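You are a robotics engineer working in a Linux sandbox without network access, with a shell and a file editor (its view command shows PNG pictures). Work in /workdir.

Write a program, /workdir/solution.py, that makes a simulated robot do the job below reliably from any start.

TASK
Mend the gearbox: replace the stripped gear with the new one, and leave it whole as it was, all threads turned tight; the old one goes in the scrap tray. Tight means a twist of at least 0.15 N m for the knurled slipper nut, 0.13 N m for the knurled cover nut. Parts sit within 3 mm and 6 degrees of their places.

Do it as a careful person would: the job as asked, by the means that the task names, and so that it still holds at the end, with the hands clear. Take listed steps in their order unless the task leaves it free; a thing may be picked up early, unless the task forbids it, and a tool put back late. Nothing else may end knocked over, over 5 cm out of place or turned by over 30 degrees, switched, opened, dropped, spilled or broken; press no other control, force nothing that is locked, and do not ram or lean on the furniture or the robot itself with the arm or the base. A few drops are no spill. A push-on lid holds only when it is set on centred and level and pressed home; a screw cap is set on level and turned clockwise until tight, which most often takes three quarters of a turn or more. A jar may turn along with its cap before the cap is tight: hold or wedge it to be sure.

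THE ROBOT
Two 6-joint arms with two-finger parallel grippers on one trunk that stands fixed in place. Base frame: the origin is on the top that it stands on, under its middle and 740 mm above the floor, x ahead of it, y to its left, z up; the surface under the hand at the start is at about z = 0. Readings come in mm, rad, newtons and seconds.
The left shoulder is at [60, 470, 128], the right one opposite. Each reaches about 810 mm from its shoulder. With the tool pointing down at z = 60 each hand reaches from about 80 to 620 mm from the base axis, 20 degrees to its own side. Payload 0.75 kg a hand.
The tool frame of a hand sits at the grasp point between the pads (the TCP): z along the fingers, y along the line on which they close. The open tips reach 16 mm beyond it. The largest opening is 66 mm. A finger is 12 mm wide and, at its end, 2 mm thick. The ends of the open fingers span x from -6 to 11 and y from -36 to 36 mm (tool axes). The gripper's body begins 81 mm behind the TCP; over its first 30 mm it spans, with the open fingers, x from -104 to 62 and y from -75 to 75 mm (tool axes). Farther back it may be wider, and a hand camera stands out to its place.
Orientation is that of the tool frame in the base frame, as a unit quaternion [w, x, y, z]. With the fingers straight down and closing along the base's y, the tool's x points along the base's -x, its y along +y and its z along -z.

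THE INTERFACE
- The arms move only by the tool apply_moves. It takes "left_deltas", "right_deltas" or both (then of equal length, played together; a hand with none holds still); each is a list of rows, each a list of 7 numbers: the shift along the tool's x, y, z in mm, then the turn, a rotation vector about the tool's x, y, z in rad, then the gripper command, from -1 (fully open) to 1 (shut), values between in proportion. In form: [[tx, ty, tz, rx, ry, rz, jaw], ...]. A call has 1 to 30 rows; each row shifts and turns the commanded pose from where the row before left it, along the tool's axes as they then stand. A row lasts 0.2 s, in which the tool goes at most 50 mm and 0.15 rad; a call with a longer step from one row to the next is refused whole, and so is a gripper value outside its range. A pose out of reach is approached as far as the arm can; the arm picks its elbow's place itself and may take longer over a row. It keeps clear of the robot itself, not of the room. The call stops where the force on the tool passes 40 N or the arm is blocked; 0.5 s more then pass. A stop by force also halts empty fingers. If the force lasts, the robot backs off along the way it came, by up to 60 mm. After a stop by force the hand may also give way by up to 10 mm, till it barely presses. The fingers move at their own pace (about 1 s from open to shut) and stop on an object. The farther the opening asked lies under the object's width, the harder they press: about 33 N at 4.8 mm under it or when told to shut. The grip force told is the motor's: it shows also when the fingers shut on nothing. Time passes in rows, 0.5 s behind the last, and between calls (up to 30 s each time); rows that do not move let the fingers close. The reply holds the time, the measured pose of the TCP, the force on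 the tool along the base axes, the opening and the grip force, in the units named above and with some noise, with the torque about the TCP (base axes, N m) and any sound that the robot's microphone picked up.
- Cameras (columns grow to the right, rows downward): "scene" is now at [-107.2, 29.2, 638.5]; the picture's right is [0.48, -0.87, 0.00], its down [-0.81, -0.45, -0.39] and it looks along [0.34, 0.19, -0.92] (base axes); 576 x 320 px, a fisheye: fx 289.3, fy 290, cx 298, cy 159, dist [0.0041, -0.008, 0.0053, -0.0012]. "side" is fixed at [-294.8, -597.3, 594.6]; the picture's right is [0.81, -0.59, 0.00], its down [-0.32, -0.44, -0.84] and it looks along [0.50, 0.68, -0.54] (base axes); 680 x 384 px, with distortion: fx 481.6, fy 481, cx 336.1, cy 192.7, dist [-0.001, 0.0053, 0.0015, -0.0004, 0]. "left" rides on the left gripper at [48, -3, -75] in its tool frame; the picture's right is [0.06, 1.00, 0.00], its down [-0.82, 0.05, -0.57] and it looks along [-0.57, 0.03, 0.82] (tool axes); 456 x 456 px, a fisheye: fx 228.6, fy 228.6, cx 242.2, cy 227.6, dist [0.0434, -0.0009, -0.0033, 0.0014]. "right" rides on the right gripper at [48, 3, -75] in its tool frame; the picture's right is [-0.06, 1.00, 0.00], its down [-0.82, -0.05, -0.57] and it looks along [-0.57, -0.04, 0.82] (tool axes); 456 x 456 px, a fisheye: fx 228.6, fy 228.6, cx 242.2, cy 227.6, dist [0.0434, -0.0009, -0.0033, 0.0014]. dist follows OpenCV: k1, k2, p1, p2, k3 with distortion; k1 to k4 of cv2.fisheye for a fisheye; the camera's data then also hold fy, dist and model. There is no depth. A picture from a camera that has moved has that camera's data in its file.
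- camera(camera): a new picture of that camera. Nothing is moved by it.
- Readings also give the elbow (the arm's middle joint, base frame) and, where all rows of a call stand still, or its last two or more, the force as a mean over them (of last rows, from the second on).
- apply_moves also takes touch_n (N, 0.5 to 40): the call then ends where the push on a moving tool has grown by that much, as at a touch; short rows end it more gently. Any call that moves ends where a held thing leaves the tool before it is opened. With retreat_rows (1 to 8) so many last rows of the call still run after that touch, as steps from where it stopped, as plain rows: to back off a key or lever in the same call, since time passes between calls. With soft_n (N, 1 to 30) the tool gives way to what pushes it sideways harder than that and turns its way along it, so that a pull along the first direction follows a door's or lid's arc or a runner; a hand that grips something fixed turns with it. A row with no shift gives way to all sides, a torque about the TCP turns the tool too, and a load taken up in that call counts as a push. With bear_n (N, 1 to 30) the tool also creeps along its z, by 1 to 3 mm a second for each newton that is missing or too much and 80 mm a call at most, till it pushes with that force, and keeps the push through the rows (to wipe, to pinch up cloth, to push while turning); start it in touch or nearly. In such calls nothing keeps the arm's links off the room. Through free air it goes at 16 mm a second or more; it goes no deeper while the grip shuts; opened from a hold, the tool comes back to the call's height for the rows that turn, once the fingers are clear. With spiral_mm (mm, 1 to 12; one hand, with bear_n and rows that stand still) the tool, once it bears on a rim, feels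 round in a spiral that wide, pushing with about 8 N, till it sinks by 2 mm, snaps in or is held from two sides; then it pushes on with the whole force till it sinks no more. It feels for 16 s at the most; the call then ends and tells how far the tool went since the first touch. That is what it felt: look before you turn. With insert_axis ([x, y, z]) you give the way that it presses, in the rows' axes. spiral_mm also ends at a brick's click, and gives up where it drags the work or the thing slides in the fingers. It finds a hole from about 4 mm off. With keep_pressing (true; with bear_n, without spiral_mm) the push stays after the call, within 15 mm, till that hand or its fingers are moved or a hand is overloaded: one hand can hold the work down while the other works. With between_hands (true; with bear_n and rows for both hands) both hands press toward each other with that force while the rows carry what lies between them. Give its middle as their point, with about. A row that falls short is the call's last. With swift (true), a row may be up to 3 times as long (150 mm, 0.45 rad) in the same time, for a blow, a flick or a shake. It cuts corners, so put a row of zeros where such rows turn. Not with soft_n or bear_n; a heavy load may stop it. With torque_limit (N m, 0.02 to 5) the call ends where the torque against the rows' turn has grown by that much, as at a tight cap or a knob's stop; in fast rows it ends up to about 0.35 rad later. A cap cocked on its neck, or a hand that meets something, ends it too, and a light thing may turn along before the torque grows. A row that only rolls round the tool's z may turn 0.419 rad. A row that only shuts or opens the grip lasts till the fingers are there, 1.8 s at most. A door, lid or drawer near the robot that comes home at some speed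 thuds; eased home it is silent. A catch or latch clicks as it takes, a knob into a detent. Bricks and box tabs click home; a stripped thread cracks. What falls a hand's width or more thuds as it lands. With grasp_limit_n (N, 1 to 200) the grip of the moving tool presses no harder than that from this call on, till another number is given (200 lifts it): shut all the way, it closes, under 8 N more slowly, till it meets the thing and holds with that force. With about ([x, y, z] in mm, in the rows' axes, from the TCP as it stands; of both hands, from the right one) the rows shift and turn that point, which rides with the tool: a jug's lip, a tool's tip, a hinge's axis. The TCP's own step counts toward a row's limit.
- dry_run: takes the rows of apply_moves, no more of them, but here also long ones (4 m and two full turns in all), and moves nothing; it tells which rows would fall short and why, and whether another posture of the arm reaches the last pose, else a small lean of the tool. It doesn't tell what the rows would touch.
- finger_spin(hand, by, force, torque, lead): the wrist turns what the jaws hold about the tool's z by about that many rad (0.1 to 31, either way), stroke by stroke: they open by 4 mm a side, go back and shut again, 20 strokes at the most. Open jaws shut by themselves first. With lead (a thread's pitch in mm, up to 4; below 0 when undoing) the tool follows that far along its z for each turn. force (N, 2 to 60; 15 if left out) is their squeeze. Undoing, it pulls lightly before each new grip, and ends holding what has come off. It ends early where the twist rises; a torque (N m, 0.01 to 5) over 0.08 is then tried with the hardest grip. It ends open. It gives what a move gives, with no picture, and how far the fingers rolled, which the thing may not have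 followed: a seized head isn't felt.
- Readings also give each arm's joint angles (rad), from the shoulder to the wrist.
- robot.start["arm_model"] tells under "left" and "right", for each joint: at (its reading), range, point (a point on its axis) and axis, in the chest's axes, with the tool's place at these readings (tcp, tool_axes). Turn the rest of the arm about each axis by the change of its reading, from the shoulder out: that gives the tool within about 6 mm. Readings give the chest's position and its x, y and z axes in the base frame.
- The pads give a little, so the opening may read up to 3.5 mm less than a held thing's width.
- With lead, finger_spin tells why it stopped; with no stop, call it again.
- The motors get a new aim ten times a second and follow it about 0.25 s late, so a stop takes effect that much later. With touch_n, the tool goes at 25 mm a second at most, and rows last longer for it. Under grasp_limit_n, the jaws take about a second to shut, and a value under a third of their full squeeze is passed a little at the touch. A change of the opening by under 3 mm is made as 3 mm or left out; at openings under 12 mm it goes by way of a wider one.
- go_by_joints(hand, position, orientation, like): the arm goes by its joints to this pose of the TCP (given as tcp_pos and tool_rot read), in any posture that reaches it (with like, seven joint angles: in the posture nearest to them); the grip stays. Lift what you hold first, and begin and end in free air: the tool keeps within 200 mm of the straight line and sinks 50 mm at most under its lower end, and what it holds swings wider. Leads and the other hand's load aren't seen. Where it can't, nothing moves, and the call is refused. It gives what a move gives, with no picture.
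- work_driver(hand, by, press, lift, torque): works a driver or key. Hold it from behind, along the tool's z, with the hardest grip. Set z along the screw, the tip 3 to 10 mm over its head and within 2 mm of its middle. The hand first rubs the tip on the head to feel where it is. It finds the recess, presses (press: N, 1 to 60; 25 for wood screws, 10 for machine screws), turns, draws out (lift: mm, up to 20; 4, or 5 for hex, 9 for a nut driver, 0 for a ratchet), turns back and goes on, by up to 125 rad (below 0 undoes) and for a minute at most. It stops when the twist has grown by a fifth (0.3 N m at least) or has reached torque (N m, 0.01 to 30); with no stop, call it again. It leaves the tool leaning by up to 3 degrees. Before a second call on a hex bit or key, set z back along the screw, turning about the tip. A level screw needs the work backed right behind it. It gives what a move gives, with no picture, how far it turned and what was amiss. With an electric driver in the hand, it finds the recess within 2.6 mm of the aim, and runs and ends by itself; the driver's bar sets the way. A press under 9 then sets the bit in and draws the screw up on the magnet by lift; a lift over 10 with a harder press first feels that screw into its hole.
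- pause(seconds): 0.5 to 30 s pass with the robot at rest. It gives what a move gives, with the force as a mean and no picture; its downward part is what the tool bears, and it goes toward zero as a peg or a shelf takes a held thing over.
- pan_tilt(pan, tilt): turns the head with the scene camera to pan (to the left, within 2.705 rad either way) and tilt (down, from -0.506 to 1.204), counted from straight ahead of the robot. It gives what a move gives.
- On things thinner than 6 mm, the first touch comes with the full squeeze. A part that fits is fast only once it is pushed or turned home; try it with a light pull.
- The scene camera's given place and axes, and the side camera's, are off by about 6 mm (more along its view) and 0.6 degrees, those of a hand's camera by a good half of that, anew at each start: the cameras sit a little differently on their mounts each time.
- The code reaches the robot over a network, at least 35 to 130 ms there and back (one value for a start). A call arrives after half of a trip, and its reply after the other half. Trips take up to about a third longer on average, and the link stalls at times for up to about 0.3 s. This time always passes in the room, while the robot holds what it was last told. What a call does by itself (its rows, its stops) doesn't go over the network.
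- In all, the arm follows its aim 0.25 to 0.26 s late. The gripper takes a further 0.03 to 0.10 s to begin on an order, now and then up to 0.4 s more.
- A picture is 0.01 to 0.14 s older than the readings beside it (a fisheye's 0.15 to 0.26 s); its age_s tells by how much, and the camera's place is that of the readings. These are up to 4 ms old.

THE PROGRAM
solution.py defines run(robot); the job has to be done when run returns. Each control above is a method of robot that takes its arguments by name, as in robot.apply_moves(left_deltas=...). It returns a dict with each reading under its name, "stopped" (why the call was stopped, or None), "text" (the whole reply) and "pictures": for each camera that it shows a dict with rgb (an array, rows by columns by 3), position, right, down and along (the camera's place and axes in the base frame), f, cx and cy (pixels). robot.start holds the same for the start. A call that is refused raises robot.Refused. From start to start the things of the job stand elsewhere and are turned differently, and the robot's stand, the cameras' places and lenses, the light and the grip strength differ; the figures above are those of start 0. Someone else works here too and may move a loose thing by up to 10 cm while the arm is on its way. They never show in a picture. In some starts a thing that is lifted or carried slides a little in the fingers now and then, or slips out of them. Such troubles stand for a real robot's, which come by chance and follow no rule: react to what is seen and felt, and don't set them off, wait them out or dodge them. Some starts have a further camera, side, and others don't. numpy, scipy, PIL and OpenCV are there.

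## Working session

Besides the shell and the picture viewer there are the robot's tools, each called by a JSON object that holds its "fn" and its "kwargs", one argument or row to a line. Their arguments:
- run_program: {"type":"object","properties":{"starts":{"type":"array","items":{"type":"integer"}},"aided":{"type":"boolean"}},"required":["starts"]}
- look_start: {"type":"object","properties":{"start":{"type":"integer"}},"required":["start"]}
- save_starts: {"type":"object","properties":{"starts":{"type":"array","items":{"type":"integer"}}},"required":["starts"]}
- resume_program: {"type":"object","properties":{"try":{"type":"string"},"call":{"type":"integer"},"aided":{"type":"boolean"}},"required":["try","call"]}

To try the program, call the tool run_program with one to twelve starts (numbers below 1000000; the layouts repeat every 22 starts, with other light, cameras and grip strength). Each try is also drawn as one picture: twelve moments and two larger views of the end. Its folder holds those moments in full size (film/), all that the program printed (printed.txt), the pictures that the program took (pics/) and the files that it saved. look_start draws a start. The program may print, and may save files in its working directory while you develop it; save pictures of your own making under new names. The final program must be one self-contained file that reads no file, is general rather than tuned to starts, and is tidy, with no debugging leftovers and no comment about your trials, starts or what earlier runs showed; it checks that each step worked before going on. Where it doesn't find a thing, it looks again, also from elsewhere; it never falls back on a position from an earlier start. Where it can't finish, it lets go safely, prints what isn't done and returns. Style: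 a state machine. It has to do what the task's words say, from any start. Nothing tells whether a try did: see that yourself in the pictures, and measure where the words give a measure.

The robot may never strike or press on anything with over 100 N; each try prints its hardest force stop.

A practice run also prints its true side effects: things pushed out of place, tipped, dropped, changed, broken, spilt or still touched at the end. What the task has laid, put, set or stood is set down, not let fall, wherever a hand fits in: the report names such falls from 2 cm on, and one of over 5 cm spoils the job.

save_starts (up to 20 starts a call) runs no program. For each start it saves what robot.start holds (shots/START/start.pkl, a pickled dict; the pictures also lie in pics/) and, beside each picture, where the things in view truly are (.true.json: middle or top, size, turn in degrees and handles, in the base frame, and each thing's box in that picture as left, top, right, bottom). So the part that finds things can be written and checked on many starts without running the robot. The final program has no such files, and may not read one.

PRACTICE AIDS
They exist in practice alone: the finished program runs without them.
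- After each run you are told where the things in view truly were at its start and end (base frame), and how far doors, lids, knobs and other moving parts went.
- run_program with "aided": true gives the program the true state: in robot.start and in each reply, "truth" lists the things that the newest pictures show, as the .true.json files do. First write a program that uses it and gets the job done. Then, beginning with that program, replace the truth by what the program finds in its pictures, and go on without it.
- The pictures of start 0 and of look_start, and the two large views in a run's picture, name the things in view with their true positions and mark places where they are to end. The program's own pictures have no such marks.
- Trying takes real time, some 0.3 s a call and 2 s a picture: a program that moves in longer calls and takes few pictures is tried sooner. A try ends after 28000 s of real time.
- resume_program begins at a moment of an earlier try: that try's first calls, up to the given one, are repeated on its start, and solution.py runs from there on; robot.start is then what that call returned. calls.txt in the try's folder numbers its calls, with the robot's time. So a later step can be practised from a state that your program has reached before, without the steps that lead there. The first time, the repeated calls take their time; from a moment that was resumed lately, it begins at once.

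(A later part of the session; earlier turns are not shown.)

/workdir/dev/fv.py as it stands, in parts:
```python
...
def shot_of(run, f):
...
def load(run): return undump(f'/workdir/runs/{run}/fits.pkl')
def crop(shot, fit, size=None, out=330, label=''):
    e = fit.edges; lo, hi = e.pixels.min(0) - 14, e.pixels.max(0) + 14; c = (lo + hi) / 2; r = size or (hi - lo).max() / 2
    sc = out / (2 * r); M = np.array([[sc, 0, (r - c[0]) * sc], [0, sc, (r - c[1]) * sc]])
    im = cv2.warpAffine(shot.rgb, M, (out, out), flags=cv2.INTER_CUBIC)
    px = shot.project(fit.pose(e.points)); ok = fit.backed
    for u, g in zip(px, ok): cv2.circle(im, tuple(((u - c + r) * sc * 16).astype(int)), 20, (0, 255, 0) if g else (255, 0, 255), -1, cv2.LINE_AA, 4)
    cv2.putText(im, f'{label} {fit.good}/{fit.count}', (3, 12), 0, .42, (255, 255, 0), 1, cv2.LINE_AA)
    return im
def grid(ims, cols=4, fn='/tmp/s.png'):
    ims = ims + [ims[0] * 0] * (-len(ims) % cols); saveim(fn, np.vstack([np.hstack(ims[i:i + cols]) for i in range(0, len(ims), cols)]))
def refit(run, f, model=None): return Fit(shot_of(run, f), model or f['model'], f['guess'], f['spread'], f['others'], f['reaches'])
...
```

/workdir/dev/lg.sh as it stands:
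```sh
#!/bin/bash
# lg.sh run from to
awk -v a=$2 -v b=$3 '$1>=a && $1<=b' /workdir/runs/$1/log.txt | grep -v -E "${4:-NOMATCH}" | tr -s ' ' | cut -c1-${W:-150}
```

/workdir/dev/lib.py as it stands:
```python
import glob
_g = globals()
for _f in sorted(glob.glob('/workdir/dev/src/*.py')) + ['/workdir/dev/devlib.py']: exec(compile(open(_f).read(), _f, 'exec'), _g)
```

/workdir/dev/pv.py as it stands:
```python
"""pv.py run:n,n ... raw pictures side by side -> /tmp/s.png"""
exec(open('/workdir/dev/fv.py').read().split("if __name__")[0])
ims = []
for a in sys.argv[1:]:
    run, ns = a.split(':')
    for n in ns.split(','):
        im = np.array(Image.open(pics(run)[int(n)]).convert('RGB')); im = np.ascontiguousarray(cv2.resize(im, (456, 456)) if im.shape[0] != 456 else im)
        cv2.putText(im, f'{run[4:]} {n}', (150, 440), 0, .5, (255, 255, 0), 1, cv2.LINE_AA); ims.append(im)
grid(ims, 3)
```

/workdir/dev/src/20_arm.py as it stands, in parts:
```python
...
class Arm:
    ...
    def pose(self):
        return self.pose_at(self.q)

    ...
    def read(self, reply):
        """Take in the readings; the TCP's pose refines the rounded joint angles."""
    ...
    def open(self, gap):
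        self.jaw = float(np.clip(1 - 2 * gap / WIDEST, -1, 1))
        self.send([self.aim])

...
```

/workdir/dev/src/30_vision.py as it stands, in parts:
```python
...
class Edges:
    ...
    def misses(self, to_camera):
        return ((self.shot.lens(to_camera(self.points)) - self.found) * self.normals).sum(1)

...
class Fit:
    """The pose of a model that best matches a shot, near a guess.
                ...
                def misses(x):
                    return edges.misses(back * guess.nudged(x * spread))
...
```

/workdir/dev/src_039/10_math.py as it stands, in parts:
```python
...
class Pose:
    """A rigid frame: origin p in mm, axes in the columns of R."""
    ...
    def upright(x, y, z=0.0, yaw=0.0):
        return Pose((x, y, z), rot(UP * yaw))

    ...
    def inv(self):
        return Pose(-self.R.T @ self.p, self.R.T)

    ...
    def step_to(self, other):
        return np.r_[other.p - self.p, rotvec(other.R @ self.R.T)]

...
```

```bash
cd /workdir/dev; W=170 ./lg.sh 040_start128 383 392;  W=170 ./lg.sh 040_start128 446 560 | head -80; cat fv.py
```

```text
 383 held 17/45 17/45 [0.0 0.0 0.0] [-0.7 0.4 -2.4] tilt 0.5 gap 39.2 foot 139.4 ASKEW T[169, 16] y-72 t0 z[138.0, 142.0]
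 383 grip left [60.0 6.0 0.0] onward True
 383 == set_down friction disc t=753
 385 held 27/46 27/46 [1.3 -0.5 0.1] [0.6 -0.0 -2.2] tilt 0.4 gap 39.2 foot 35.5 ASKEW T[282, 289] y175 t1 z[35.0, 39.0]
 387 press 5.0 -> 4.4 foot 20.2 off [109.8 276.1] [-3.0, 3.5, 0.6]
 388 press 5.0 -> 4.7 foot 15.5 off [109.0 277.6] [-3.5, 3.2, 0.3]
 389 press 5.0 -> 3.5 foot 12.0 off [108.3 278.6] [-2.0, 2.5, 1.2]
 390 press 5.0 -> 1.8 foot 10.3 off [108.5 279.4] [-0.8, 1.0, 6.9]
 446 box 49/85 49/85 [0.4 0.1 0.0] z-0.3 T[167, 19] y-63 t0
 446 tint [255. 255. 249.] 0.004
 446 rise 39/45 43/50 38/51 26/49 1.2 T[169, 16] y-35 t0 z[74.0, 86.0]
 446 == pick_up friction disc t=874
 450 tint [190.5 83. 56. ] 0.008
 450 loose 38/54 40/54 [-1.0 0.3 0.0] [272.3 295.1 11.2] T[280, 294] y173 t0 z[11.0, 15.0]
 452 ! sight_loose it is not where it was [(28, 54), (28, 54)]
 452 TROUBLE it is not where it was
 452 grip left [60.0 6.0 0.0] onward False
 452 == recover friction disc t=887
 455 == find friction disc t=896
 458 tint [238. 114.5 79.5] 0.001
 458 == pick_up friction disc t=903
 461 tint [180. 77. 53.] 0.012
 461 loose 34/54 35/54 [0.4 0.8 0.0] [272.5 295.4 11.3] T[280, 294] y173 t0 z[11.0, 15.0]
 463 ! sight_loose it is not where it was [(25, 54), (25, 54)]
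 463 TROUBLE it is not where it was
 463 grip left [60.0 6.0 0.0] onward False
 463 == recover friction disc t=915
 466 == find friction disc t=924
 469 tint [242.5 117. 79.5] 0.001
 469 == pick_up friction disc t=931
 472 tint [203. 89. 59.] 0.005
 472 loose 35/54 35/54 [0.2 0.4 0.0] [272.7 295.0 11.4] T[280, 294] y173 t0 z[11.0, 15.0]
 474 ! sight_loose it is not where it was [(28, 54), (28, 54)]
 474 TROUBLE it is not where it was
 474 grip left [60.0 6.0 0.0] onward False
 474 == recover friction disc t=942
 477 == find friction disc t=951
 480 tint [212.5 102.5 69. ] 0.002
 480 == pick_up friction disc t=958
 483 tint [198.5 86.5 58. ] 0.007
 483 loose 35/54 36/54 [-0.1 0.8 0.0] [272.5 295.2 11.4] T[280, 294] y173 t0 z[11.0, 15.0]
 485 tint [169.5 74. 51.5] 0.011
 485 loose 32/54 32/54 [-0.0 0.4 0.0] [272.5 295.6 11.4] T[280, 294] y173 t0 z[11.0, 15.0]
 489 grasp felt 0.0 miss [-0.1 -0.2 -0.1 0.0 -0.2 -0.2] gap 40.0 20.2
 491 held 13/44 13/44 [0.0 0.0 0.0] [-1.0 -0.2 -3.1] tilt 0.1 gap 40.0 foot 33.1 ASKEW T[279, 295] y173 t0 z[33.0, 37.0]
 491 grip left [60.0 6.0 0.0] onward False
 491 == set_down friction disc t=979
 493 held 27/44 27/44 [1.5 0.2 0.2] [0.5 -0.1 -3.0] tilt 0.2 gap 40.0 foot 37.3 ASKEW T[284, 291] y-111 t1 z[37.0, 41.0]
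 495 press 5.0 -> 5.2 foot 20.5 off [111.8 275.2] [-1.7, 1.4, -0.5]
 496 press 5.0 -> 5.5 foot 15.0 off [110.2 276.4] [1.0, -1.0, 0.4]
 497 press 5.0 -> 3.0 foot 12.0 off [109.6 277.1] [-3.6, 3.9, 1.7]
 498 press 5.0 -> 1.4 foot 10.6 off [109.5 277.4] [-2.2, 3.9, 3.4]
 501 tint [208.5 93. 59. ] 0.001
 501 loose 41/54 41/54 [-0.3 -1.1 0.0] [273.9 293.3 11.2] T[281, 292] y-111 t0 z[11.0, 15.0]
 501 == pick_up friction disc t=999
 504 tint [209. 94.5 66. ] 0.008
 504 loose 38/54 38/54 [-0.0 -0.2 0.0] [273.9 293.1 11.2] T[281, 292] y-111 t0 z[11.0, 15.0]
 506 tint [196. 85. 58.] 0.009
 506 loose 30/54 30/54 [0.0 0.8 0.0] [273.9 293.9 11.2] T[281, 292] y-111 t0 z[11.0, 15.0]
 509 grasp felt 0.0 miss [0.2 -0.1 0.7 0.2 0.0 0.1] gap 39.2 19.9
 511 held 22/44 22/44 [-0.2 -0.3 -0.0] [-1.5 -0.5 -2.3] tilt 0.4 gap 39.2 foot 31.5 T[279, 293] y-111 t0 z[31.0, 36.0]
 511 grip left [60.0 6.0 0.0] onward False
 511 == put_on friction disc t=1016
 514 held 21/44 21/44 [0.5 0.6 0.1] [-1.0 0.1 -2.2] tilt 1.3 gap 39.2 foot 138.7 T[168, 17] y46 t1 z[137.0, 142.0]
 514 box 61/87 61/87 [-0.5 -0.2 -0.0] z-0.1 T[167, 19] y-63 t0
 516 held 17/44 17/44 [0.0 0.0 0.0] [-1.0 0.1 -2.2] tilt 1.2 gap 39.2 foot 138.7 ASKEW T[169, 16] y46 t1 z[137.0, 142.0]
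 516 box 64/87 64/87 [-0.1 -0.3 -0.2] z-0.1 T[167, 19] y-63 t0
 516 TROUBLE it sits askew in the fingers
 516 == recover friction disc t=1026
 518 == set_down friction disc t=1028
 520 held 27/45 27/45 [0.5 -0.2 0.1] [-0.4 -0.0 -2.1] tilt 0.6 gap 38.9 foot 37.2 ASKEW T[283, 290] y-70 t0 z[37.0, 42.0]
 522 press 5.0 -> 4.8 foot 19.9 off [111.5 275.2] [-3.1, 2.4, 0.8]
 523 press 5.0 -> 5.9 foot 14.1 off [110.6 275.8] [1.6, -2.4, 0.7]
 524 press 5.0 -> 2.7 foot 11.3 off [110.0 276.2] [-3.4, 3.4, 2.0]
 525 press 5.0 -> 1.3 foot 10.0 off [110.0 276.5] [-3.1, 2.2, 8.6]
 528 tint [206.5 92.5 62. ] 0.004
 528 loose 45/54 [-0.1 -1.0 0.0] [274.1 292.0 11.2] T[281, 291] y-69 t0 z[11.0, 15.0]
 528 == pick_up friction disc t=1048
 531 tint [245.5 126. 85.5] 0.008
 531 loose 34/54 34/54 [-0.3 -0.1 0.0] [273.8 291.9 11.2] T[281, 291] y-69 t0 z[11.0, 15.0]
 533 tint [195. 88. 60.] 0.005
 533 loose 41/54 41/54 [-0.1 0.1 0.0] [273.6 292.0 11.2] T[281, 291] y-69 t0 z[11.0, 15.0]
 537 grasp felt 0.0 miss [-0.4 -0.3 -0.4 0.0 -0.2 -0.5] gap 40.0 19.8
 539 held 19/44 19/44 [0.0 0.0 0.0] [-0.6 0.1 -3.4] tilt 0.7 gap 40.0 foot 32.3 ASKEW T[279, 292] y-69 t1 z[32.0, 36.0]
 539 grip left [60.0 6.0 0.0] onward False
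 539 == set_down friction disc t=1065
 541 held 29/45 30/45 [1.3 -0.2 0.1] [0.7 -0.0 -3.2] tilt 0.0 gap 40.0 foot 38.3 ASKEW T[283, 292] y-53 t0 z[38.0, 42.0]
 543 press 5.0 -> 4.6 foot 20.2 off [112.9 274.9] [1.5, -1.7, -0.8]
"""load(run) -> fits with shots"""
exec(open('/workdir/dev/lib.py').read())
import json, sys
Prism.rough = 0.0
from PIL import Image
_shots = {}
_pics = {}
def pics(run):
    if run not in _pics:
        c = pickle.load(open(f'/workdir/runs/{run}/calls.pkl', 'rb')); n0 = int(open(f'/workdir/runs/{run}/log.txt').read().split()[0])
        fs = sorted(glob.glob(f'/workdir/runs/{run}/pics/*.png'), key=lambda b: int(os.path.basename(b).split('_')[0]))
        ns = [n0 + i + 1 for i, (n, k, r) in enumerate(c) if n == 'camera']; _pics[run] = dict(zip(ns[::-1], fs[::-1]))
    return _pics[run]
def shot_of(run, f):
    key = (run, f['n'])
    if key not in _shots:
        base = pics(run)[f['n']]
        j = json.load(open(base[:-4] + '.json')); j['rgb'] = np.array(Image.open(base).convert('RGB'))
        s = Shot(j); s.camera = f['camera']; s.mask_hand(f['mount'], f['gap']); s.n = f['n']
        if len(_shots) > 60: _shots.clear()
        _shots[key] = s
    return _shots[key]
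def load(run): return undump(f'/workdir/runs/{run}/fits.pkl')
def crop(shot, fit, size=None, out=330, label=''):
    e = fit.edges; lo, hi = e.pixels.min(0) - 14, e.pixels.max(0) + 14; c = (lo + hi) / 2; r = size or (hi - lo).max() / 2
    sc = out / (2 * r); M = np.array([[sc, 0, (r - c[0]) * sc], [0, sc, (r - c[1]) * sc]])
    im = cv2.warpAffine(shot.rgb, M, (out, out), flags=cv2.INTER_CUBIC)
    px = shot.project(fit.pose(e.points)); ok = fit.backed
    for u, g in zip(px, ok): cv2.circle(im, tuple(((u - c + r) * sc * 16).astype(int)), 20, (0, 255, 0) if g else (255, 0, 255), -1, cv2.LINE_AA, 4)
    cv2.putText(im, f'{label} {fit.good}/{fit.count}', (3, 12), 0, .42, (255, 255, 0), 1, cv2.LINE_AA)
    return im
def grid(ims, cols=4, fn='/tmp/s.png'):
    ims = ims + [ims[0] * 0] * (-len(ims) % cols); saveim(fn, np.vstack([np.hstack(ims[i:i + cols]) for i in range(0, len(ims), cols)]))
def refit(run, f, model=None): return Fit(shot_of(run, f), model or f['model'], f['guess'], f['spread'], f['others'], f['reaches'])
if __name__ == '__main__':
    ims = []
    for a in sys.argv[1:]:
        run, ns = a.split(':'); F = load(run)
        for n in ns.split(','):
            n, _, k = n.partition('.'); f = [f for f in F if f['n'] == int(n)][int(k or 0)]
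            ims.append(crop(shot_of(run, f), refit(run, f), label=f"{run[4:]} {n} {f['tag']}"))
    grid(ims)
```

```bash
cd /workdir/dev; python fv.py 040_start128:383,450,452,491,516,485 040_start125:705.1,719.1; cp /tmp/s.png /tmp/s1.png; python pv.py 040_start125:705,675 040_start128:383
```

```text
(no output)
```

View /tmp/s1.png

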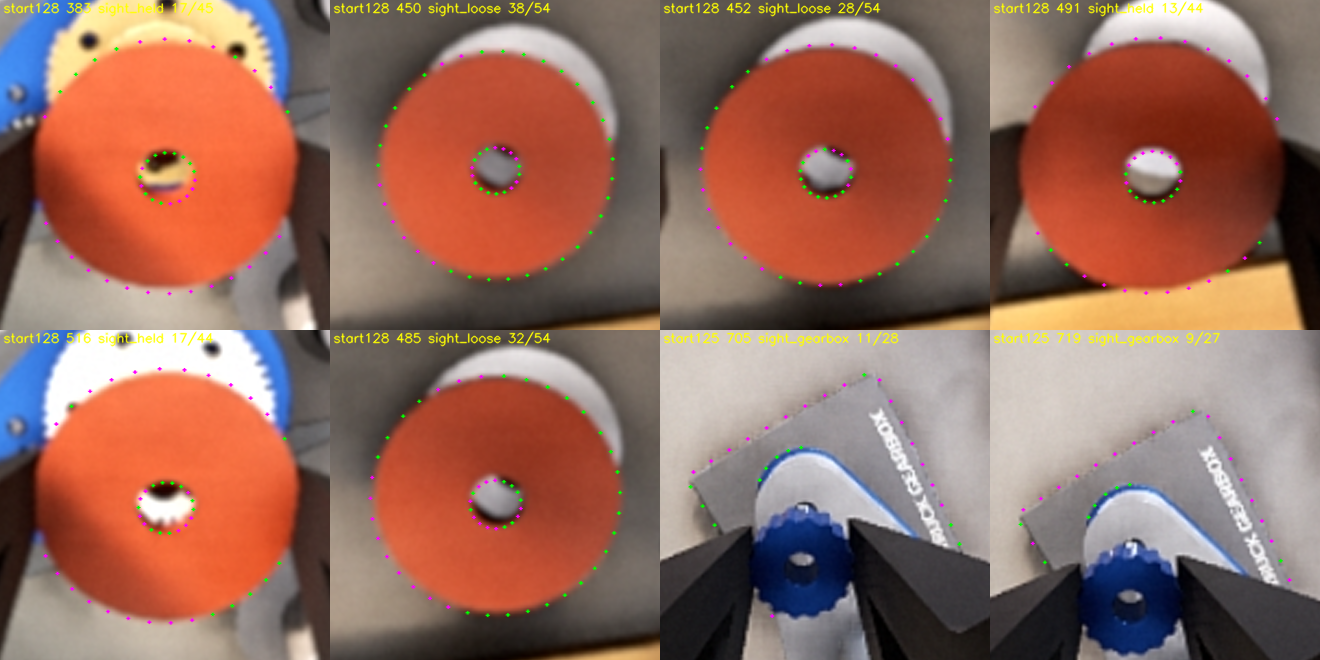

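View /tmp/s.png

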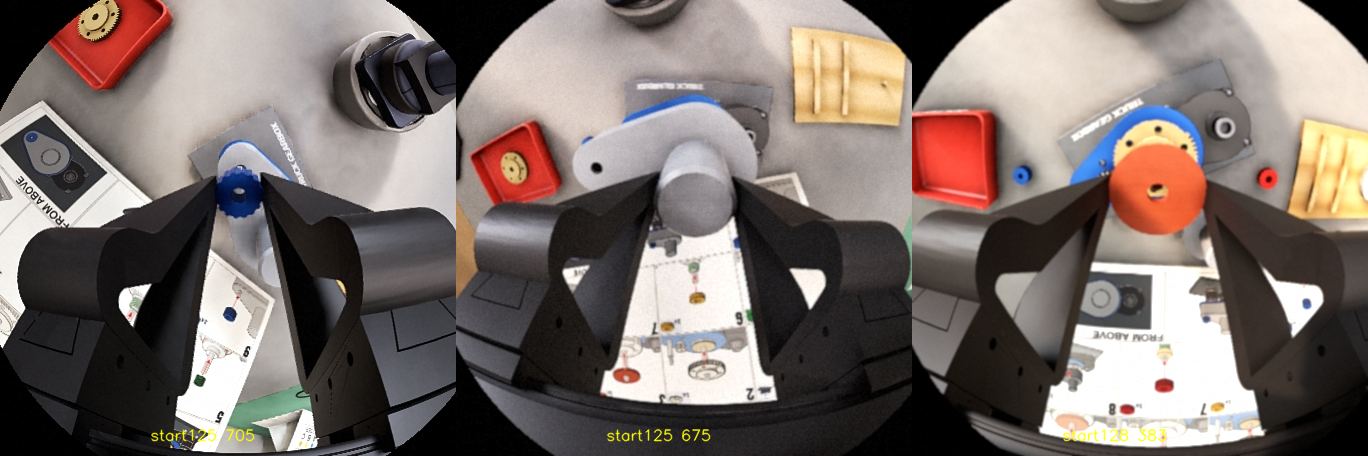

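```bash
cd /workdir/dev; cat > st1.py <<'E'
exec(open('/workdir/dev/fv.py').read().split("if __name__")[0])
from collections import defaultdict
S = defaultdict(list)
for d in sorted(glob.glob('/workdir/runs/039_*') + glob.glob('/workdir/runs/040_*')):
    run = os.path.basename(d); best = {}
    for f in load(run):
        if f['tag'] in ('sight_gearbox', 'sight_held', 'sight_loose', 'sight_tray'):
            k = (f['n'], f['tag'])
            if k not in best or f['good'] > best[k]['good']: best[k] = f
    for (n, tag), f in best.items(): S[tag, f['part'] if tag != 'sight_tray' else ''].append((f['good'] / max(f['count'], 1), f['good'], f['count'], run[1:3] + '_' + run[9:], n))
for k, v in sorted(S.items()):
    v.sort(); seen = []; out = []
    for x in v:
        if x[3] not in seen and len(seen) < 5: seen.append(x[3]); out.append(f'{x[1]}/{x[2]}@{x[3]}:{x[4]}')
    print(k[0][6:], k[1], len(v), f'med {np.median([x[0] for x in v]):.2f} p5 {np.percentile([x[0] for x in v], 5):.2f}', *out)
E
OMP_NUM_THREADS=1 python st1.py
```

```text
gearbox collar 112 med 0.92 p5 0.75 78/124@40_128:316 89/124@40_125:292 89/121@39_31:640 93/126@40_122:225 105/135@39_28:325
gearbox cover 108 med 0.84 p5 0.63 80/145@39_55:128 82/143@40_55:122 82/141@39_35:415 96/165@40_125:199 84/135@40_129:265
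gearbox cover nut 890 med 0.91 p5 0.76 8/28@40_125:726 32/59@40_122:697 55/95@39_29:957 20/28@39_28:808 77/103@39_35:53
gearbox friction disc 133 med 0.91 p5 0.69 52/90@39_38:428 50/84@39_31:800 73/119@40_128:379 58/86@40_122:378 60/85@39_30:772
gearbox new gear 69 med 0.95 p5 0.68 49/85@40_128:446 51/79@39_31:769 57/83@39_30:741 74/92@40_125:423 90/111@40_124:358
gearbox pressure plate 112 med 0.93 p5 0.79 81/116@40_125:335 84/120@40_122:263 83/116@40_128:358 109/135@39_28:361 75/92@39_30:800
gearbox slipper nut 734 med 0.91 p5 0.71 57/91@40_55:838 88/140@40_125:631 61/97@39_55:709 87/135@39_28:701 95/141@40_128:181
gearbox spring 108 med 0.96 p5 0.81 70/95@40_122:429 86/111@40_128:340 98/123@39_28:344 84/102@40_125:508 86/95@39_42:536
gearbox stripped gear 54 med 0.88 p5 0.68 73/120@39_28:404 83/129@39_44:435 74/112@40_55:429 91/132@39_31:724 80/116@39_55:445
held collar 124 med 0.82 p5 0.53 8/34@39_31:646 14/35@40_128:325 18/35@39_39:753 17/33@40_125:300 19/34@39_42:552
held cover 108 med 0.84 p5 0.72 42/68@40_120:140 40/60@40_122:582 51/75@39_55:138 53/76@40_55:851 50/70@39_28:246
held cover nut 114 med 0.97 p5 0.75 20/37@40_122:616 26/38@39_31:417 26/36@40_128:118 27/36@39_28:228 27/36@40_129:251
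held friction disc 140 med 0.80 p5 0.41 12/44@39_44:421 13/44@40_128:491 22/44@40_129:516 23/45@40_124:374 23/44@40_111:371
held new gear 69 med 0.86 p5 0.70 41/62@39_31:752 42/62@40_122:331 43/62@40_35:753 45/64@39_29:474 44/62@40_129:477
held pressure plate 114 med 0.83 p5 0.68 21/48@40_125:344 24/48@39_38:322 27/49@39_24:609 31/49@39_35:633 32/48@40_35:816
held slipper nut 116 med 0.89 p5 0.62 18/38@40_128:302 20/36@40_122:471 21/36@39_28:314 21/36@39_31:627 23/36@40_125:282
held spring 112 med 1.00 p5 0.72 10/18@40_120:270 13/19@40_55:564 14/20@39_55:394 14/19@40_111:434 15/20@40_115:485
held stripped gear 48 med 0.88 p5 0.78 48/67@39_39:587 48/64@39_31:728 58/75@40_35:732 51/64@40_122:308 52/64@39_44:442
loose collar 83 med 0.91 p5 0.65 0/46@39_55:591 24/46@40_120:251 27/46@40_124:234 28/46@40_129:378 30/46@40_111:451
loose cover 64 med 0.85 p5 0.70 56/83@40_122:147 58/83@39_28:252 59/84@40_124:141 57/81@40_128:147 61/84@40_115:195
loose cover nut 68 med 1.00 p5 0.83 35/46@40_124:122 36/46@40_122:607 37/46@39_29:834 39/46@39_31:1145 39/46@40_128:127
loose friction disc 103 med 0.93 p5 0.59 25/54@40_128:463 42/54@40_122:354 43/54@40_129:503 45/54@40_125:428 46/54@40_111:304
loose new gear 46 med 0.85 p5 0.77 55/72@40_115:388 55/72@40_55:450 57/74@40_128:418 57/72@39_29:468 57/72@40_35:747
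loose pressure plate 70 med 0.91 p5 0.67 5/68@40_120:421 37/63@40_128:374 40/67@40_129:535 46/61@40_124:393 49/63@39_28:378
loose slipper nut 73 med 1.00 p5 0.75 32/46@40_122:222 40/46@40_124:214 41/46@39_28:320 42/46@39_31:886 43/46@40_129:359
loose spring 75 med 1.00 p5 0.84 0/32@39_39:707 0/32@39_44:539 26/32@40_120:473 27/32@40_125:329 27/32@40_55:579
loose stripped gear 43 med 0.90 p5 0.72 50/73@40_122:701 51/73@39_31:1486 52/72@40_124:715 53/73@39_29:1036 55/73@40_35:1462
tray  42 med 0.92 p5 0.81 36/49@40_113:801 16/21@40_55:437 25/31@40_128:407 42/52@39_39:1278 38/47@39_70:893
```

```bash
cd /workdir/dev; cat > st2.py <<'E'
exec(open('/workdir/dev/fv.py').read().split("if __name__")[0])
from collections import defaultdict
TN = {'cover nut': 'knurled cover nut', 'cover': 'clutch cover', 'slipper nut': 'knurled slipper nut', 'collar': 'spring collar', 'spring': 'slipper spring'}
names = ['cover nut', 'slipper nut', 'collar', 'spring', 'pressure plate', 'friction disc', 'stripped gear', 'new gear']
print(names)
for d in sorted(glob.glob('/workdir/runs/' + sys.argv[1] + '*')):
    run = os.path.basename(d); best = {}; S = defaultdict(list)
    for f in load(run):
        if f['tag'] == 'sight_held' and f['part'] != 'cover':
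            if f['n'] not in best or f['good'] > best[f['n']]['good']: best[f['n']] = f
    for n, f in best.items():
        t = f['truth'].get(TN.get(f['part'], f['part']))
        if len(S[f['side'], f['part']]) >= 3: continue
        sh = shot_of(run, f); g = Pose.upright(*f['pose'].p); fit = Fit(sh, f['model'], g, [3, 3, 6, .01, .01, .002])
        S[f['side'], f['part']].append((fit.pose.p[2] - g.p[2], (t['foot_top_z'][0] + t['foot_top_z'][1]) / 2 - g.p[2] - {'cover nut': 13, 'slipper nut': 11, 'collar': 7, 'spring': 13, 'pressure plate': 11, 'friction disc': 4}.get(f['part'], 12) / 2, fit.share))
    for side in ('left', 'right'):
        print(run[1:3], run[9:].ljust(3), side[0], ' | '.join('%4.1f %4.1f %.2f' % tuple(np.median(S[side, p], 0)) if S[side, p] else ' ' * 14 for p in names))
E
export OMP_NUM_THREADS=1; python st2.py 039 > /tmp/a.txt & python st2.py 040; wait; cat /tmp/a.txt | tail -n +2
```

```text
['cover nut', 'slipper nut', 'collar', 'spring', 'pressure plate', 'friction disc', 'stripped gear', 'new gear']
40 111 l  0.7  0.3 0.97 |  0.4 -0.2 0.92 | -0.1  1.4 0.91 | -0.4  0.5 0.95 |  0.9  1.7 0.81 | -0.5  1.0 0.98 |                |  1.1  0.4 0.85
40 111 r                |                |                |                |                |                | -0.8  0.6 0.90 |               
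40 113 l                |                |                |                |                |                |                | -0.2  0.1 0.89
40 113 r -0.3 -1.2 1.00 |  0.2  0.3 0.97 |  1.5  0.9 0.85 | -1.0  0.5 1.00 |  0.4  1.4 0.88 | -1.4 -0.1 1.00 | -2.4 -2.2 0.90 |               
40 115 l                |                |                |                |                |                | -0.1  0.0 0.85 |               
40 115 r  2.2  2.3 0.97 | -0.8 -0.9 1.00 | -0.2  0.5 0.94 |  0.3  0.3 0.94 |  0.8  0.5 0.86 | -1.1  0.3 0.91 |                |  0.7  0.4 0.78
40 120 l                |                |                |                |  0.4  0.8 0.85 | -2.3 -0.5 0.80 |                |  0.5  0.9 0.90
40 120 r -0.4 -0.5 1.00 |  0.2  0.2 0.94 | -0.9  1.1 0.85 | -3.3 -3.2 1.00 |  0.2  0.6 0.94 | -0.6  0.7 0.89 | -0.1  0.4 0.91 |               
40 122 l                |                |                |                |                |                |                |  0.6  0.4 0.75
40 122 r  2.5  0.0 0.73 | -2.9 -0.2 0.95 | -0.4  0.4 0.74 | -1.6  0.0 1.00 | -0.2  0.2 0.83 | -2.2  0.1 0.98 | -1.3  0.2 0.85 |               
40 124 l -0.9  0.9 1.00 | -1.1 -0.1 0.89 |  0.3  0.6 0.86 |  0.7  0.9 0.94 |  0.8  1.5 0.89 | -2.6 -0.6 0.85 |                |  0.1  0.0 0.77
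40 124 r                |                |                |                |                | -1.2  0.6 0.88 | -0.7  0.6 0.92 |               
40 125 l                | -0.9 -0.8 0.89 | -1.8 -0.1 0.85 | -3.2  0.3 1.00 | -0.1  0.7 0.85 | -1.6  0.3 0.91 |                |  0.1  0.4 0.85
40 125 r  0.8  0.3 0.94 |                |                |                |                |                | -1.0  0.9 0.89 |               
40 128 l                | -2.0 -0.0 0.69 | -1.9  0.7 0.64 | -1.4  0.6 0.95 |  0.3  1.0 0.88 | -3.2 -0.1 0.68 |                |  0.3  0.7 0.86
40 128 r -2.7 -0.5 0.94 |                |                |                |                |                | -0.7  1.3 0.95 |               
40 129 l -1.7 -0.0 0.89 | -2.1 -0.2 0.97 | -2.9  0.3 0.71 | -1.9  0.5 0.88 |  0.3  0.5 0.90 | -1.5  0.4 0.74 |                | -0.2  0.2 0.80
40 129 r                |                |                |                |                |                |  0.0  1.0 0.88 |               
40 35  l                |                |                |                |                |                | -0.6  1.2 0.82 |               
40 35  r -0.1 -1.2 1.00 | -0.9  0.4 1.00 |  0.3  0.9 0.97 |  1.8  0.2 1.00 |  0.7  0.8 0.75 | -0.8  0.4 0.91 |                |  0.2  0.4 0.81
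40 38  l  0.6 -0.3 1.00 |  0.0  0.6 0.95 | -0.4  0.9 0.88 | -1.5  0.5 1.00 |  0.7  1.7 0.92 | -0.6  1.2 0.98 |                |  1.7  0.7 0.87
40 38  r                |                |                |                |                |                | -0.3  0.6 0.95 |               
40 55  l -0.1  0.6 1.00 | -0.1  1.0 1.00 |                |                |                |                | -0.8  0.4 0.84 |               
40 55  r                |                |  2.0 -0.1 0.91 |  0.9  0.1 0.95 |  0.2  0.2 0.86 | -0.6  0.0 0.93 |                |  1.0  0.9 0.87
39 24  l                |                |                |                |                |                |                |  0.6  0.4 0.83
39 24  r -1.6 -1.2 1.00 | -0.3 -1.1 0.92 |  0.8  0.0 1.00 |  1.8  0.5 1.00 |  0.8  1.1 0.87 | -0.6  0.4 1.00 |  0.3  0.6 0.88 |               
39 28  l -3.1 -1.6 0.92 | -0.9 -0.2 0.86 | -1.0 -0.6 0.85 | -2.0  0.2 1.00 |  0.0 -0.5 0.79 | -0.9 -1.0 0.93 |                | -0.0  0.5 0.83
39 28  r                |                |                |                |                |                | -0.7 -0.1 0.84 |               
39 29  l -0.2  0.4 0.95 |                |                |                |                |                | -0.2  1.3 0.81 |               
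39 29  r                | -0.3 -0.8 0.97 |  0.7  0.9 0.97 |  1.0  0.4 0.95 |  0.7  1.2 0.91 | -0.6  0.7 0.98 |                | -0.1  0.6 0.85
39 30  l                |                |                |                |                |                |                | -0.7 -0.4 0.78
39 30  r -0.4 -1.0 0.86 | -1.2 -1.2 0.89 | -1.8  0.1 0.85 | -0.7 -0.9 1.00 |  0.7  0.7 0.83 | -0.6 -0.3 0.96 | -0.5  0.2 0.89 |               
39 31  l                |                |                |                |                | -1.9 -0.5 0.84 |                | -0.5  0.3 0.67
39 31  r -3.8 -0.7 0.97 | -4.0 -1.2 0.92 | -4.0  0.3 0.71 | -3.2 -0.0 1.00 |  0.6  1.4 0.88 | -1.0  1.4 0.85 | -0.3  1.4 0.80 |               
39 35  l                |                |                |                |                |                | -0.8  0.8 0.91 |               
39 35  r  0.5 -0.2 0.96 |  2.1  1.4 0.99 | -0.1 -0.2 0.88 |  2.6  1.0 0.97 | -2.5 -2.9 0.84 | -0.1  0.2 0.94 |                |               
39 38  l  1.5  0.8 1.00 |  0.2  0.9 1.00 | -0.7  0.2 0.84 | -0.1  0.6 1.00 | -1.2 -1.0 0.92 | -0.4  0.5 1.00 |                | -0.1 -0.0 0.86
39 38  r                |                |                |                |                |                | -0.6  0.5 0.89 |               
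39 39  l                |                |                |                |                |                |                |  0.5  0.7 0.85
39 39  r  0.7  0.6 1.00 | -2.2 -0.9 0.89 | -1.8  0.2 0.74 | -0.0  0.1 1.00 |  1.0  0.2 0.94 | -0.8  0.2 0.95 | -3.6 -2.2 0.91 |               
39 42  l -0.3  0.3 1.00 | -0.8  0.5 0.95 | -1.4  0.5 0.76 | -0.2  0.7 1.00 |  0.7  0.5 0.91 | -1.0  0.4 1.00 |                |  0.8  1.1 0.86
39 42  r                |                |                |                |                |                | -0.4  0.4 0.90 |               
39 44  l  0.8  1.3 0.88 |  0.2  0.5 0.92 |  1.7  0.9 0.91 | -1.2  0.9 0.92 |  0.1  0.6 0.90 | -0.7  1.4 0.95 |                | -0.0 -0.2 0.84
39 44  r                |                |                |                |                |                |  0.2  1.6 0.76 |               
39 55  l -0.5 -0.0 1.00 | -0.6  0.1 1.00 |                |                |                |                | -0.4  1.1 0.88 |               
39 55  r                |                |  2.4  2.4 0.91 | -0.6  0.4 0.83 | -1.2 -1.1 0.90 | -0.2  0.2 0.98 |                |  0.6  0.6 0.89
39 70  l                |                |                |                |                |                |                |  0.4  1.0 0.94
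39 70  r -0.4 -1.1 1.00 | -0.7 -0.8 0.92 |  0.0 -0.1 0.94 | -0.4  0.3 1.00 |  0.6  0.6 0.94 | -0.7  0.5 0.98 |  0.4  0.6 0.86 |               
```

```bash
cd /workdir/dev; cat > /tmp/q.py <<'E'
exec(open('/workdir/dev/fv.py').read().split("if __name__")[0])
run = '040_start125'; F = load(run); ims = []
for n in (705, 726):
    f = [f for f in F if f['n'] == n and f['tag'] == 'sight_gearbox'][0]; fit = refit(run, f); e = fit.edges
    print(f['guess'].step_to(fit.pose) * [1, 1, 1, 57, 57, 57]); print(''.join(c[0] for c in e.channels)); print(e.misses(e.shot.camera.inv() * fit.pose).round(1)); print(e.weights.round(1)); print(e.slack.round(1)[:3])
    ims.append(crop(e.shot, fit, out=660))
grid(ims, 2)
E
python /tmp/q.py
```

```text
[ 1.64 -1.19  0.01 -0.01 -0.    0.77]
dddddddddddddddddddddddbbbbb
[ 4.3 -0.7 -0.7  0.2  0.2  4.6  4.5  4.1 -2.1  4.1  4.2  4.2  4.2  4.3 -0.5 -1.2 -0.5  2.  -1.3  3.9  4.   4.  -0.4 -0.   0.1  0.   0.  -0.3]
[0.  0.5 0.8 1.  0.6 0.  0.  0.  0.5 0.  0.  0.  0.  0.  0.5 0.3 0.1 0.3 0.  0.  0.  0.  0.3 1.  1.  1.  1.  1. ]
[0.3 0.3 0.3]
[ 1.23 -1.11  0.    0.01  0.02  0.93]
dddddddddddddddddddddddbbbbb
[-1.  -1.3  4.6  0.3  0.3  4.9 -0.2 -0.9  4.1  4.1  4.1  4.1  4.1  2.4 -0.3 -0.2 -0.3 -0.3 -0.3  3.9  3.9  4.  -0.3  0.3  0.1 -0.1 -0.2 -0.5]
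[0.  0.4 0.  1.  0.5 0.  0.2 0.2 0.  0.  0.  0.  0.  1.  0.2 1.  0.3 0.1 0.2 0.  0.  0.  0.3 1.  1.  1.  1.  1. ]
[0.3 0.3 0.3]
```

View /tmp/s.png

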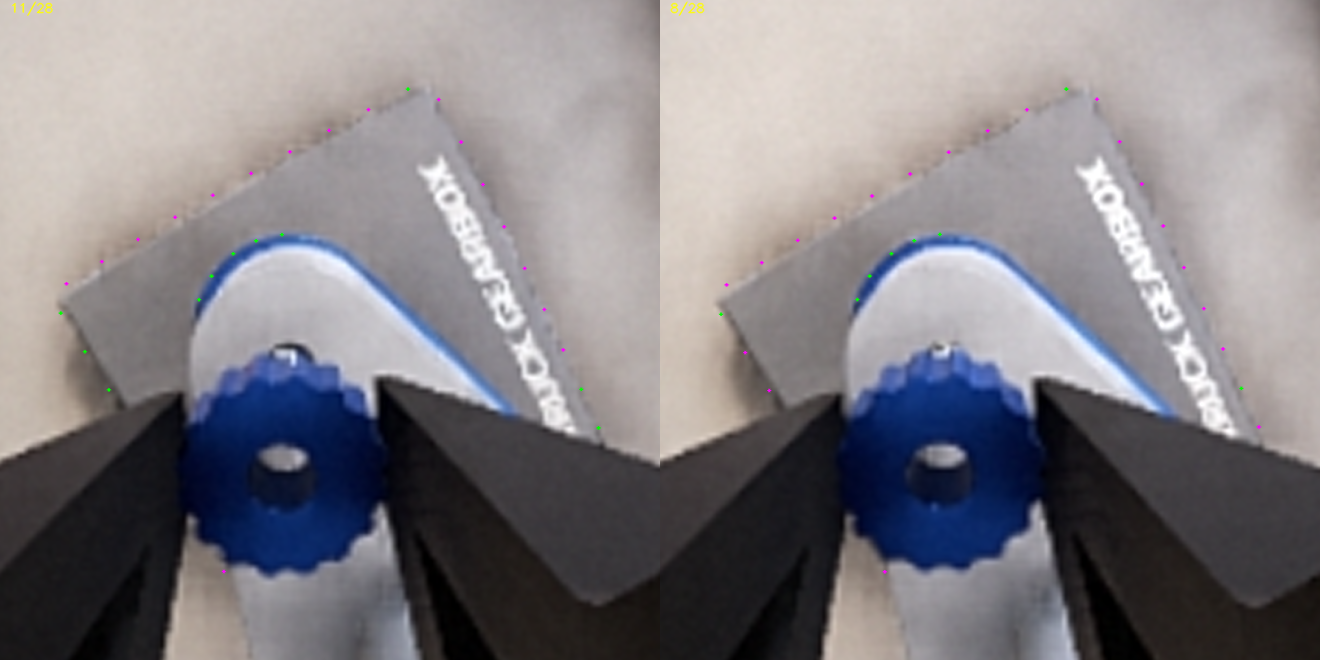

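```bash
cd /workdir/dev; ctx() { grep -B$3 -A${4:-1} -m${5:-1} "$2" ../runs/$1/log.txt | grep -v tint | tr -s ' ' | cut -c1-150; echo; }; ctx 040_start35 "TROUBLE stopped" 9 5 2; ctx 040_start35 "TROUBLE the fingers" 8 6;  ctx 040_start55 "TROUBLE" 6; ctx 040_start124 "TROUBLE" 6 16; ctx 040_start122 TROUBLE 7
```

```text
 576 box 114/133 [-0.0 0.3 -0.0] z-0.2 T[426, -59] y118 t
 579 grasp felt 0.0 miss [0.1 0.1 -0.5 -0.0 -0.3 -0.2] gap 21.5 18.1
 580 turn 2.80 rise 7.88 twist 0.01 gap 21.5 grip 18.1 [-3.9, -4.8, 0.4] 
 581 press -7.0 -> -3.5 [10.8, 11.7, 4.0]
 582 press -7.0 -> -2.8 [8.3, 7.7, 2.3]
 585 box 113/131 [-0.0 0.1 0.0] z-0.2 T[426, -59] y118 t
 587 grasp felt 0.0 miss [0.2 0.1 0.4 0.1 0.1 0.1] gap 21.8 17.4
 588 !! 588 apply_moves stopped in row 9 (right hand): the held thing left the tool; the commanded pose is now the measured one ['stopped in row 9 (ri
 588 ! turn_nut stopped in row 9 (right hand): the held thing left the tool; the commanded pose is now the measured one []
 588 TROUBLE stopped in row 9 (right hand): the held thing left the tool; the commanded pose is now the measured one
 588 grip right [11.1 -3.0 2.8] onward True
 588 == recover slipper nut t=965
 590 == unscrew slipper nut t=969
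 593 box 120/139 [0.2 -0.1 0.1] z-0.1 T[426, -59] y118 t
 595 box 119/140 [-0.1 0.0 0.0] z-0.1 T[426, -59] y118 t
 602 grasp felt 0.0 miss [0.2 0.0 -1.3 -0.5 0.2 -0.0] gap 21.5 32.4
 603 !! 603 apply_moves stopped in row 7 (right hand): the held thing left the tool; the commanded pose is now the measured one ['stopped in row 7 (ri
 603 ! turn_nut stopped in row 7 (right hand): the held thing left the tool; the commanded pose is now the measured one []
 603 TROUBLE stopped in row 7 (right hand): the held thing left the tool; the commanded pose is now the measured one
 603 grip right [11.4 -3.0 2.8] onward True
 603 == recover slipper nut t=991
 605 == unscrew slipper nut t=995
 608 box 117/128 [0.5 -0.1 0.2] z-0.0 T[426, -59] y118 t
 610 box 119/133 [0.2 -0.2 -0.1] z0.2 T[426, -59] y118 t

1013 box 147/154 [-0.3 0.1 -0.1] z0.2 T[426, -59] y118 t
1020 grasp felt 0.0 miss [0.2 0.2 -0.0 0.2 -0.1 0.1] gap 21.8 18.0
1021 turn -2.60 rise 1.67 twist -0.01 gap 21.5 grip 17.6 [12.4, 14.1, 5.8] 
1024 box 146/156 [0.3 -0.1 0.0] z-0.2 T[426, -59] y118 t
1026 grasp felt 0.0 miss [-0.2 0.3 -0.4 0.2 -0.1 -0.1] gap 21.5 18.5
1027 turn -2.60 rise 1.16 twist -0.01 gap 21.5 grip 18.6 [5.0, 6.9, 1.4] 
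1030 box 136/144 [-0.3 0.3 -0.1] z0.3 T[426, -59] y118 t
1038 ! grasp the fingers are 0 mm apart on it []
1038 TROUBLE the fingers are 0 mm apart on it
1038 == recover slipper nut t=1760
1040 == screw_on slipper nut t=1763
1043 box 156/163 [0.5 -0.0 0.1] z-0.2 T[426, -59] y118 t
1045 box 155/161 [-0.1 -0.4 0.0] z-0.2 T[426, -59] y118 t
1048 box 153/161 [-0.0 0.2 0.0] z-0.2 T[426, -59] y118 t
1054 grasp felt 0.0 miss [-0.5 0.6 -1.1 0.2 -0.0 -0.1] gap 22.2 17.1

 946 turn -0.75 rise 0.37 twist -0.13 gap 18.9 grip 17.3 [5.0, -5.9, 3.3] stall
 949 box 82/90 [-0.2 0.3 -0.0] z-0.3 T[381, -8] y74 t0 
 952 grasp felt 0.0 miss [-0.1 0.6 0.2 0.3 -0.1 0.0] gap 18.9 32.6
 965 wring [0.14 0.17 0.16 0.11 0.11 0.12 0.16 0.17 0.21 0.23 0.22 0.27 0.26] gap 18.5
 965 tighten True 0.251 T[397, 49] y-25 t0 z[99.0, 112.0] T[381, -8] y74 t0 z[0.0, 131.0]
 968 ! sight_gearbox the gearbox is not where it was [(13, 15)]
 968 TROUBLE the gearbox is not where it was
 968 == recover cover nut t=1823

 279 loose 12/65 48/62 [4.6 -0.8 0.0] [419.2 362.8 0.0] T[422, 366] y89 t0 z[0.0, 11.0]
 279 == take_off friction disc t=617
 283 box 139/152 [-0.0 0.4 0.1] z-0.2 T[183, 59] y-55 t0
 285 box 109/123 [1.0 -0.1 0.3] z-0.3 T[183, 59] y-55 t0
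 288 ! grasp the fingers are 46 mm apart on it []
 288 TROUBLE the fingers are 46 mm apart on it
 288 grip right [30.0 6.0 0.0] onward True
 288 == recover friction disc t=645
 290 == take_off friction disc t=650
 293 box 147/154 [-0.7 -0.0 -0.2] z0.0 T[183, 59] y-55 t0
 295 box 98/119 [0.3 -0.3 0.2] z-0.3 T[183, 59] y-55 t0
 299 grasp felt 0.0 miss [-0.3 -0.1 -0.3 0.3 -0.2 -0.2] gap 39.5 25.6
 301 held 36/44 [-0.6 -0.3 -0.0] [-1.9 -0.1 -3.4] tilt 1.2 gap 39.5 foot 142.7 T[185, 54] y-63 t0 z[143.0, 147.0]
 301 grip right [30.0 6.0 0.0] onward True
 301 == set_down friction disc t=669
 303 held 37/44 [0.2 -0.2 0.0] [-1.7 -0.3 -3.3] tilt 1.0 gap 39.5 foot 28.7 T[229, -70] y-89 t0 z[29.0, 33.0]
 305 press 5.0 -> 5.0 foot 4.3 off [40.1 -125.5] [1.7, 2.6, -0.4]
 306 press 5.0 -> 0.6 foot 3.7 off [39.9 -125.7] [-0.4, -2.1, 7.8]
 309 loose 52/54 [0.5 1.7 0.0] [221.0 -68.4 0.0] T[226, -67] y-90 t0 z[0.0, 4.0]
 309 == take_off stripped gear t=683
 312 box 159/172 [-0.6 0.4 -0.2] z-0.2 T[183, 59] y-55 t0

 464 loose 35/46 35/46 [0.0 -0.6 0.0] [246.7 -364.0 0.0] T[249, -363] y2 t0 z[0.0, 11.0]
 466 grasp felt 0.0 miss [0.2 0.5 -0.5 0.1 0.1 0.2] gap 21.4 32.8
 468 held 31/36 [0.4 0.2 0.0] [-1.7 0.0 2.5] tilt 0.3 gap 21.4 foot 20.8 T[248, -364] y1 t0 z[21.0, 32.0]
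 468 grip right [325.9 0.0 5.4] onward False
 468 == put_on slipper nut t=927
 471 held 20/36 20/36 [1.5 -0.0 -0.0] [-0.2 0.0 2.5] tilt 0.8 gap 21.4 foot 140.6 ASKEW T[191, -47] y-177 t1 z[138.0, 150.0]
 471 box 89/98 [-0.8 0.4 -0.2] z-0.0 T[193, -44] y-98 t
 471 TROUBLE it sits askew in the fingers
 471 == recover slipper nut t=936
```

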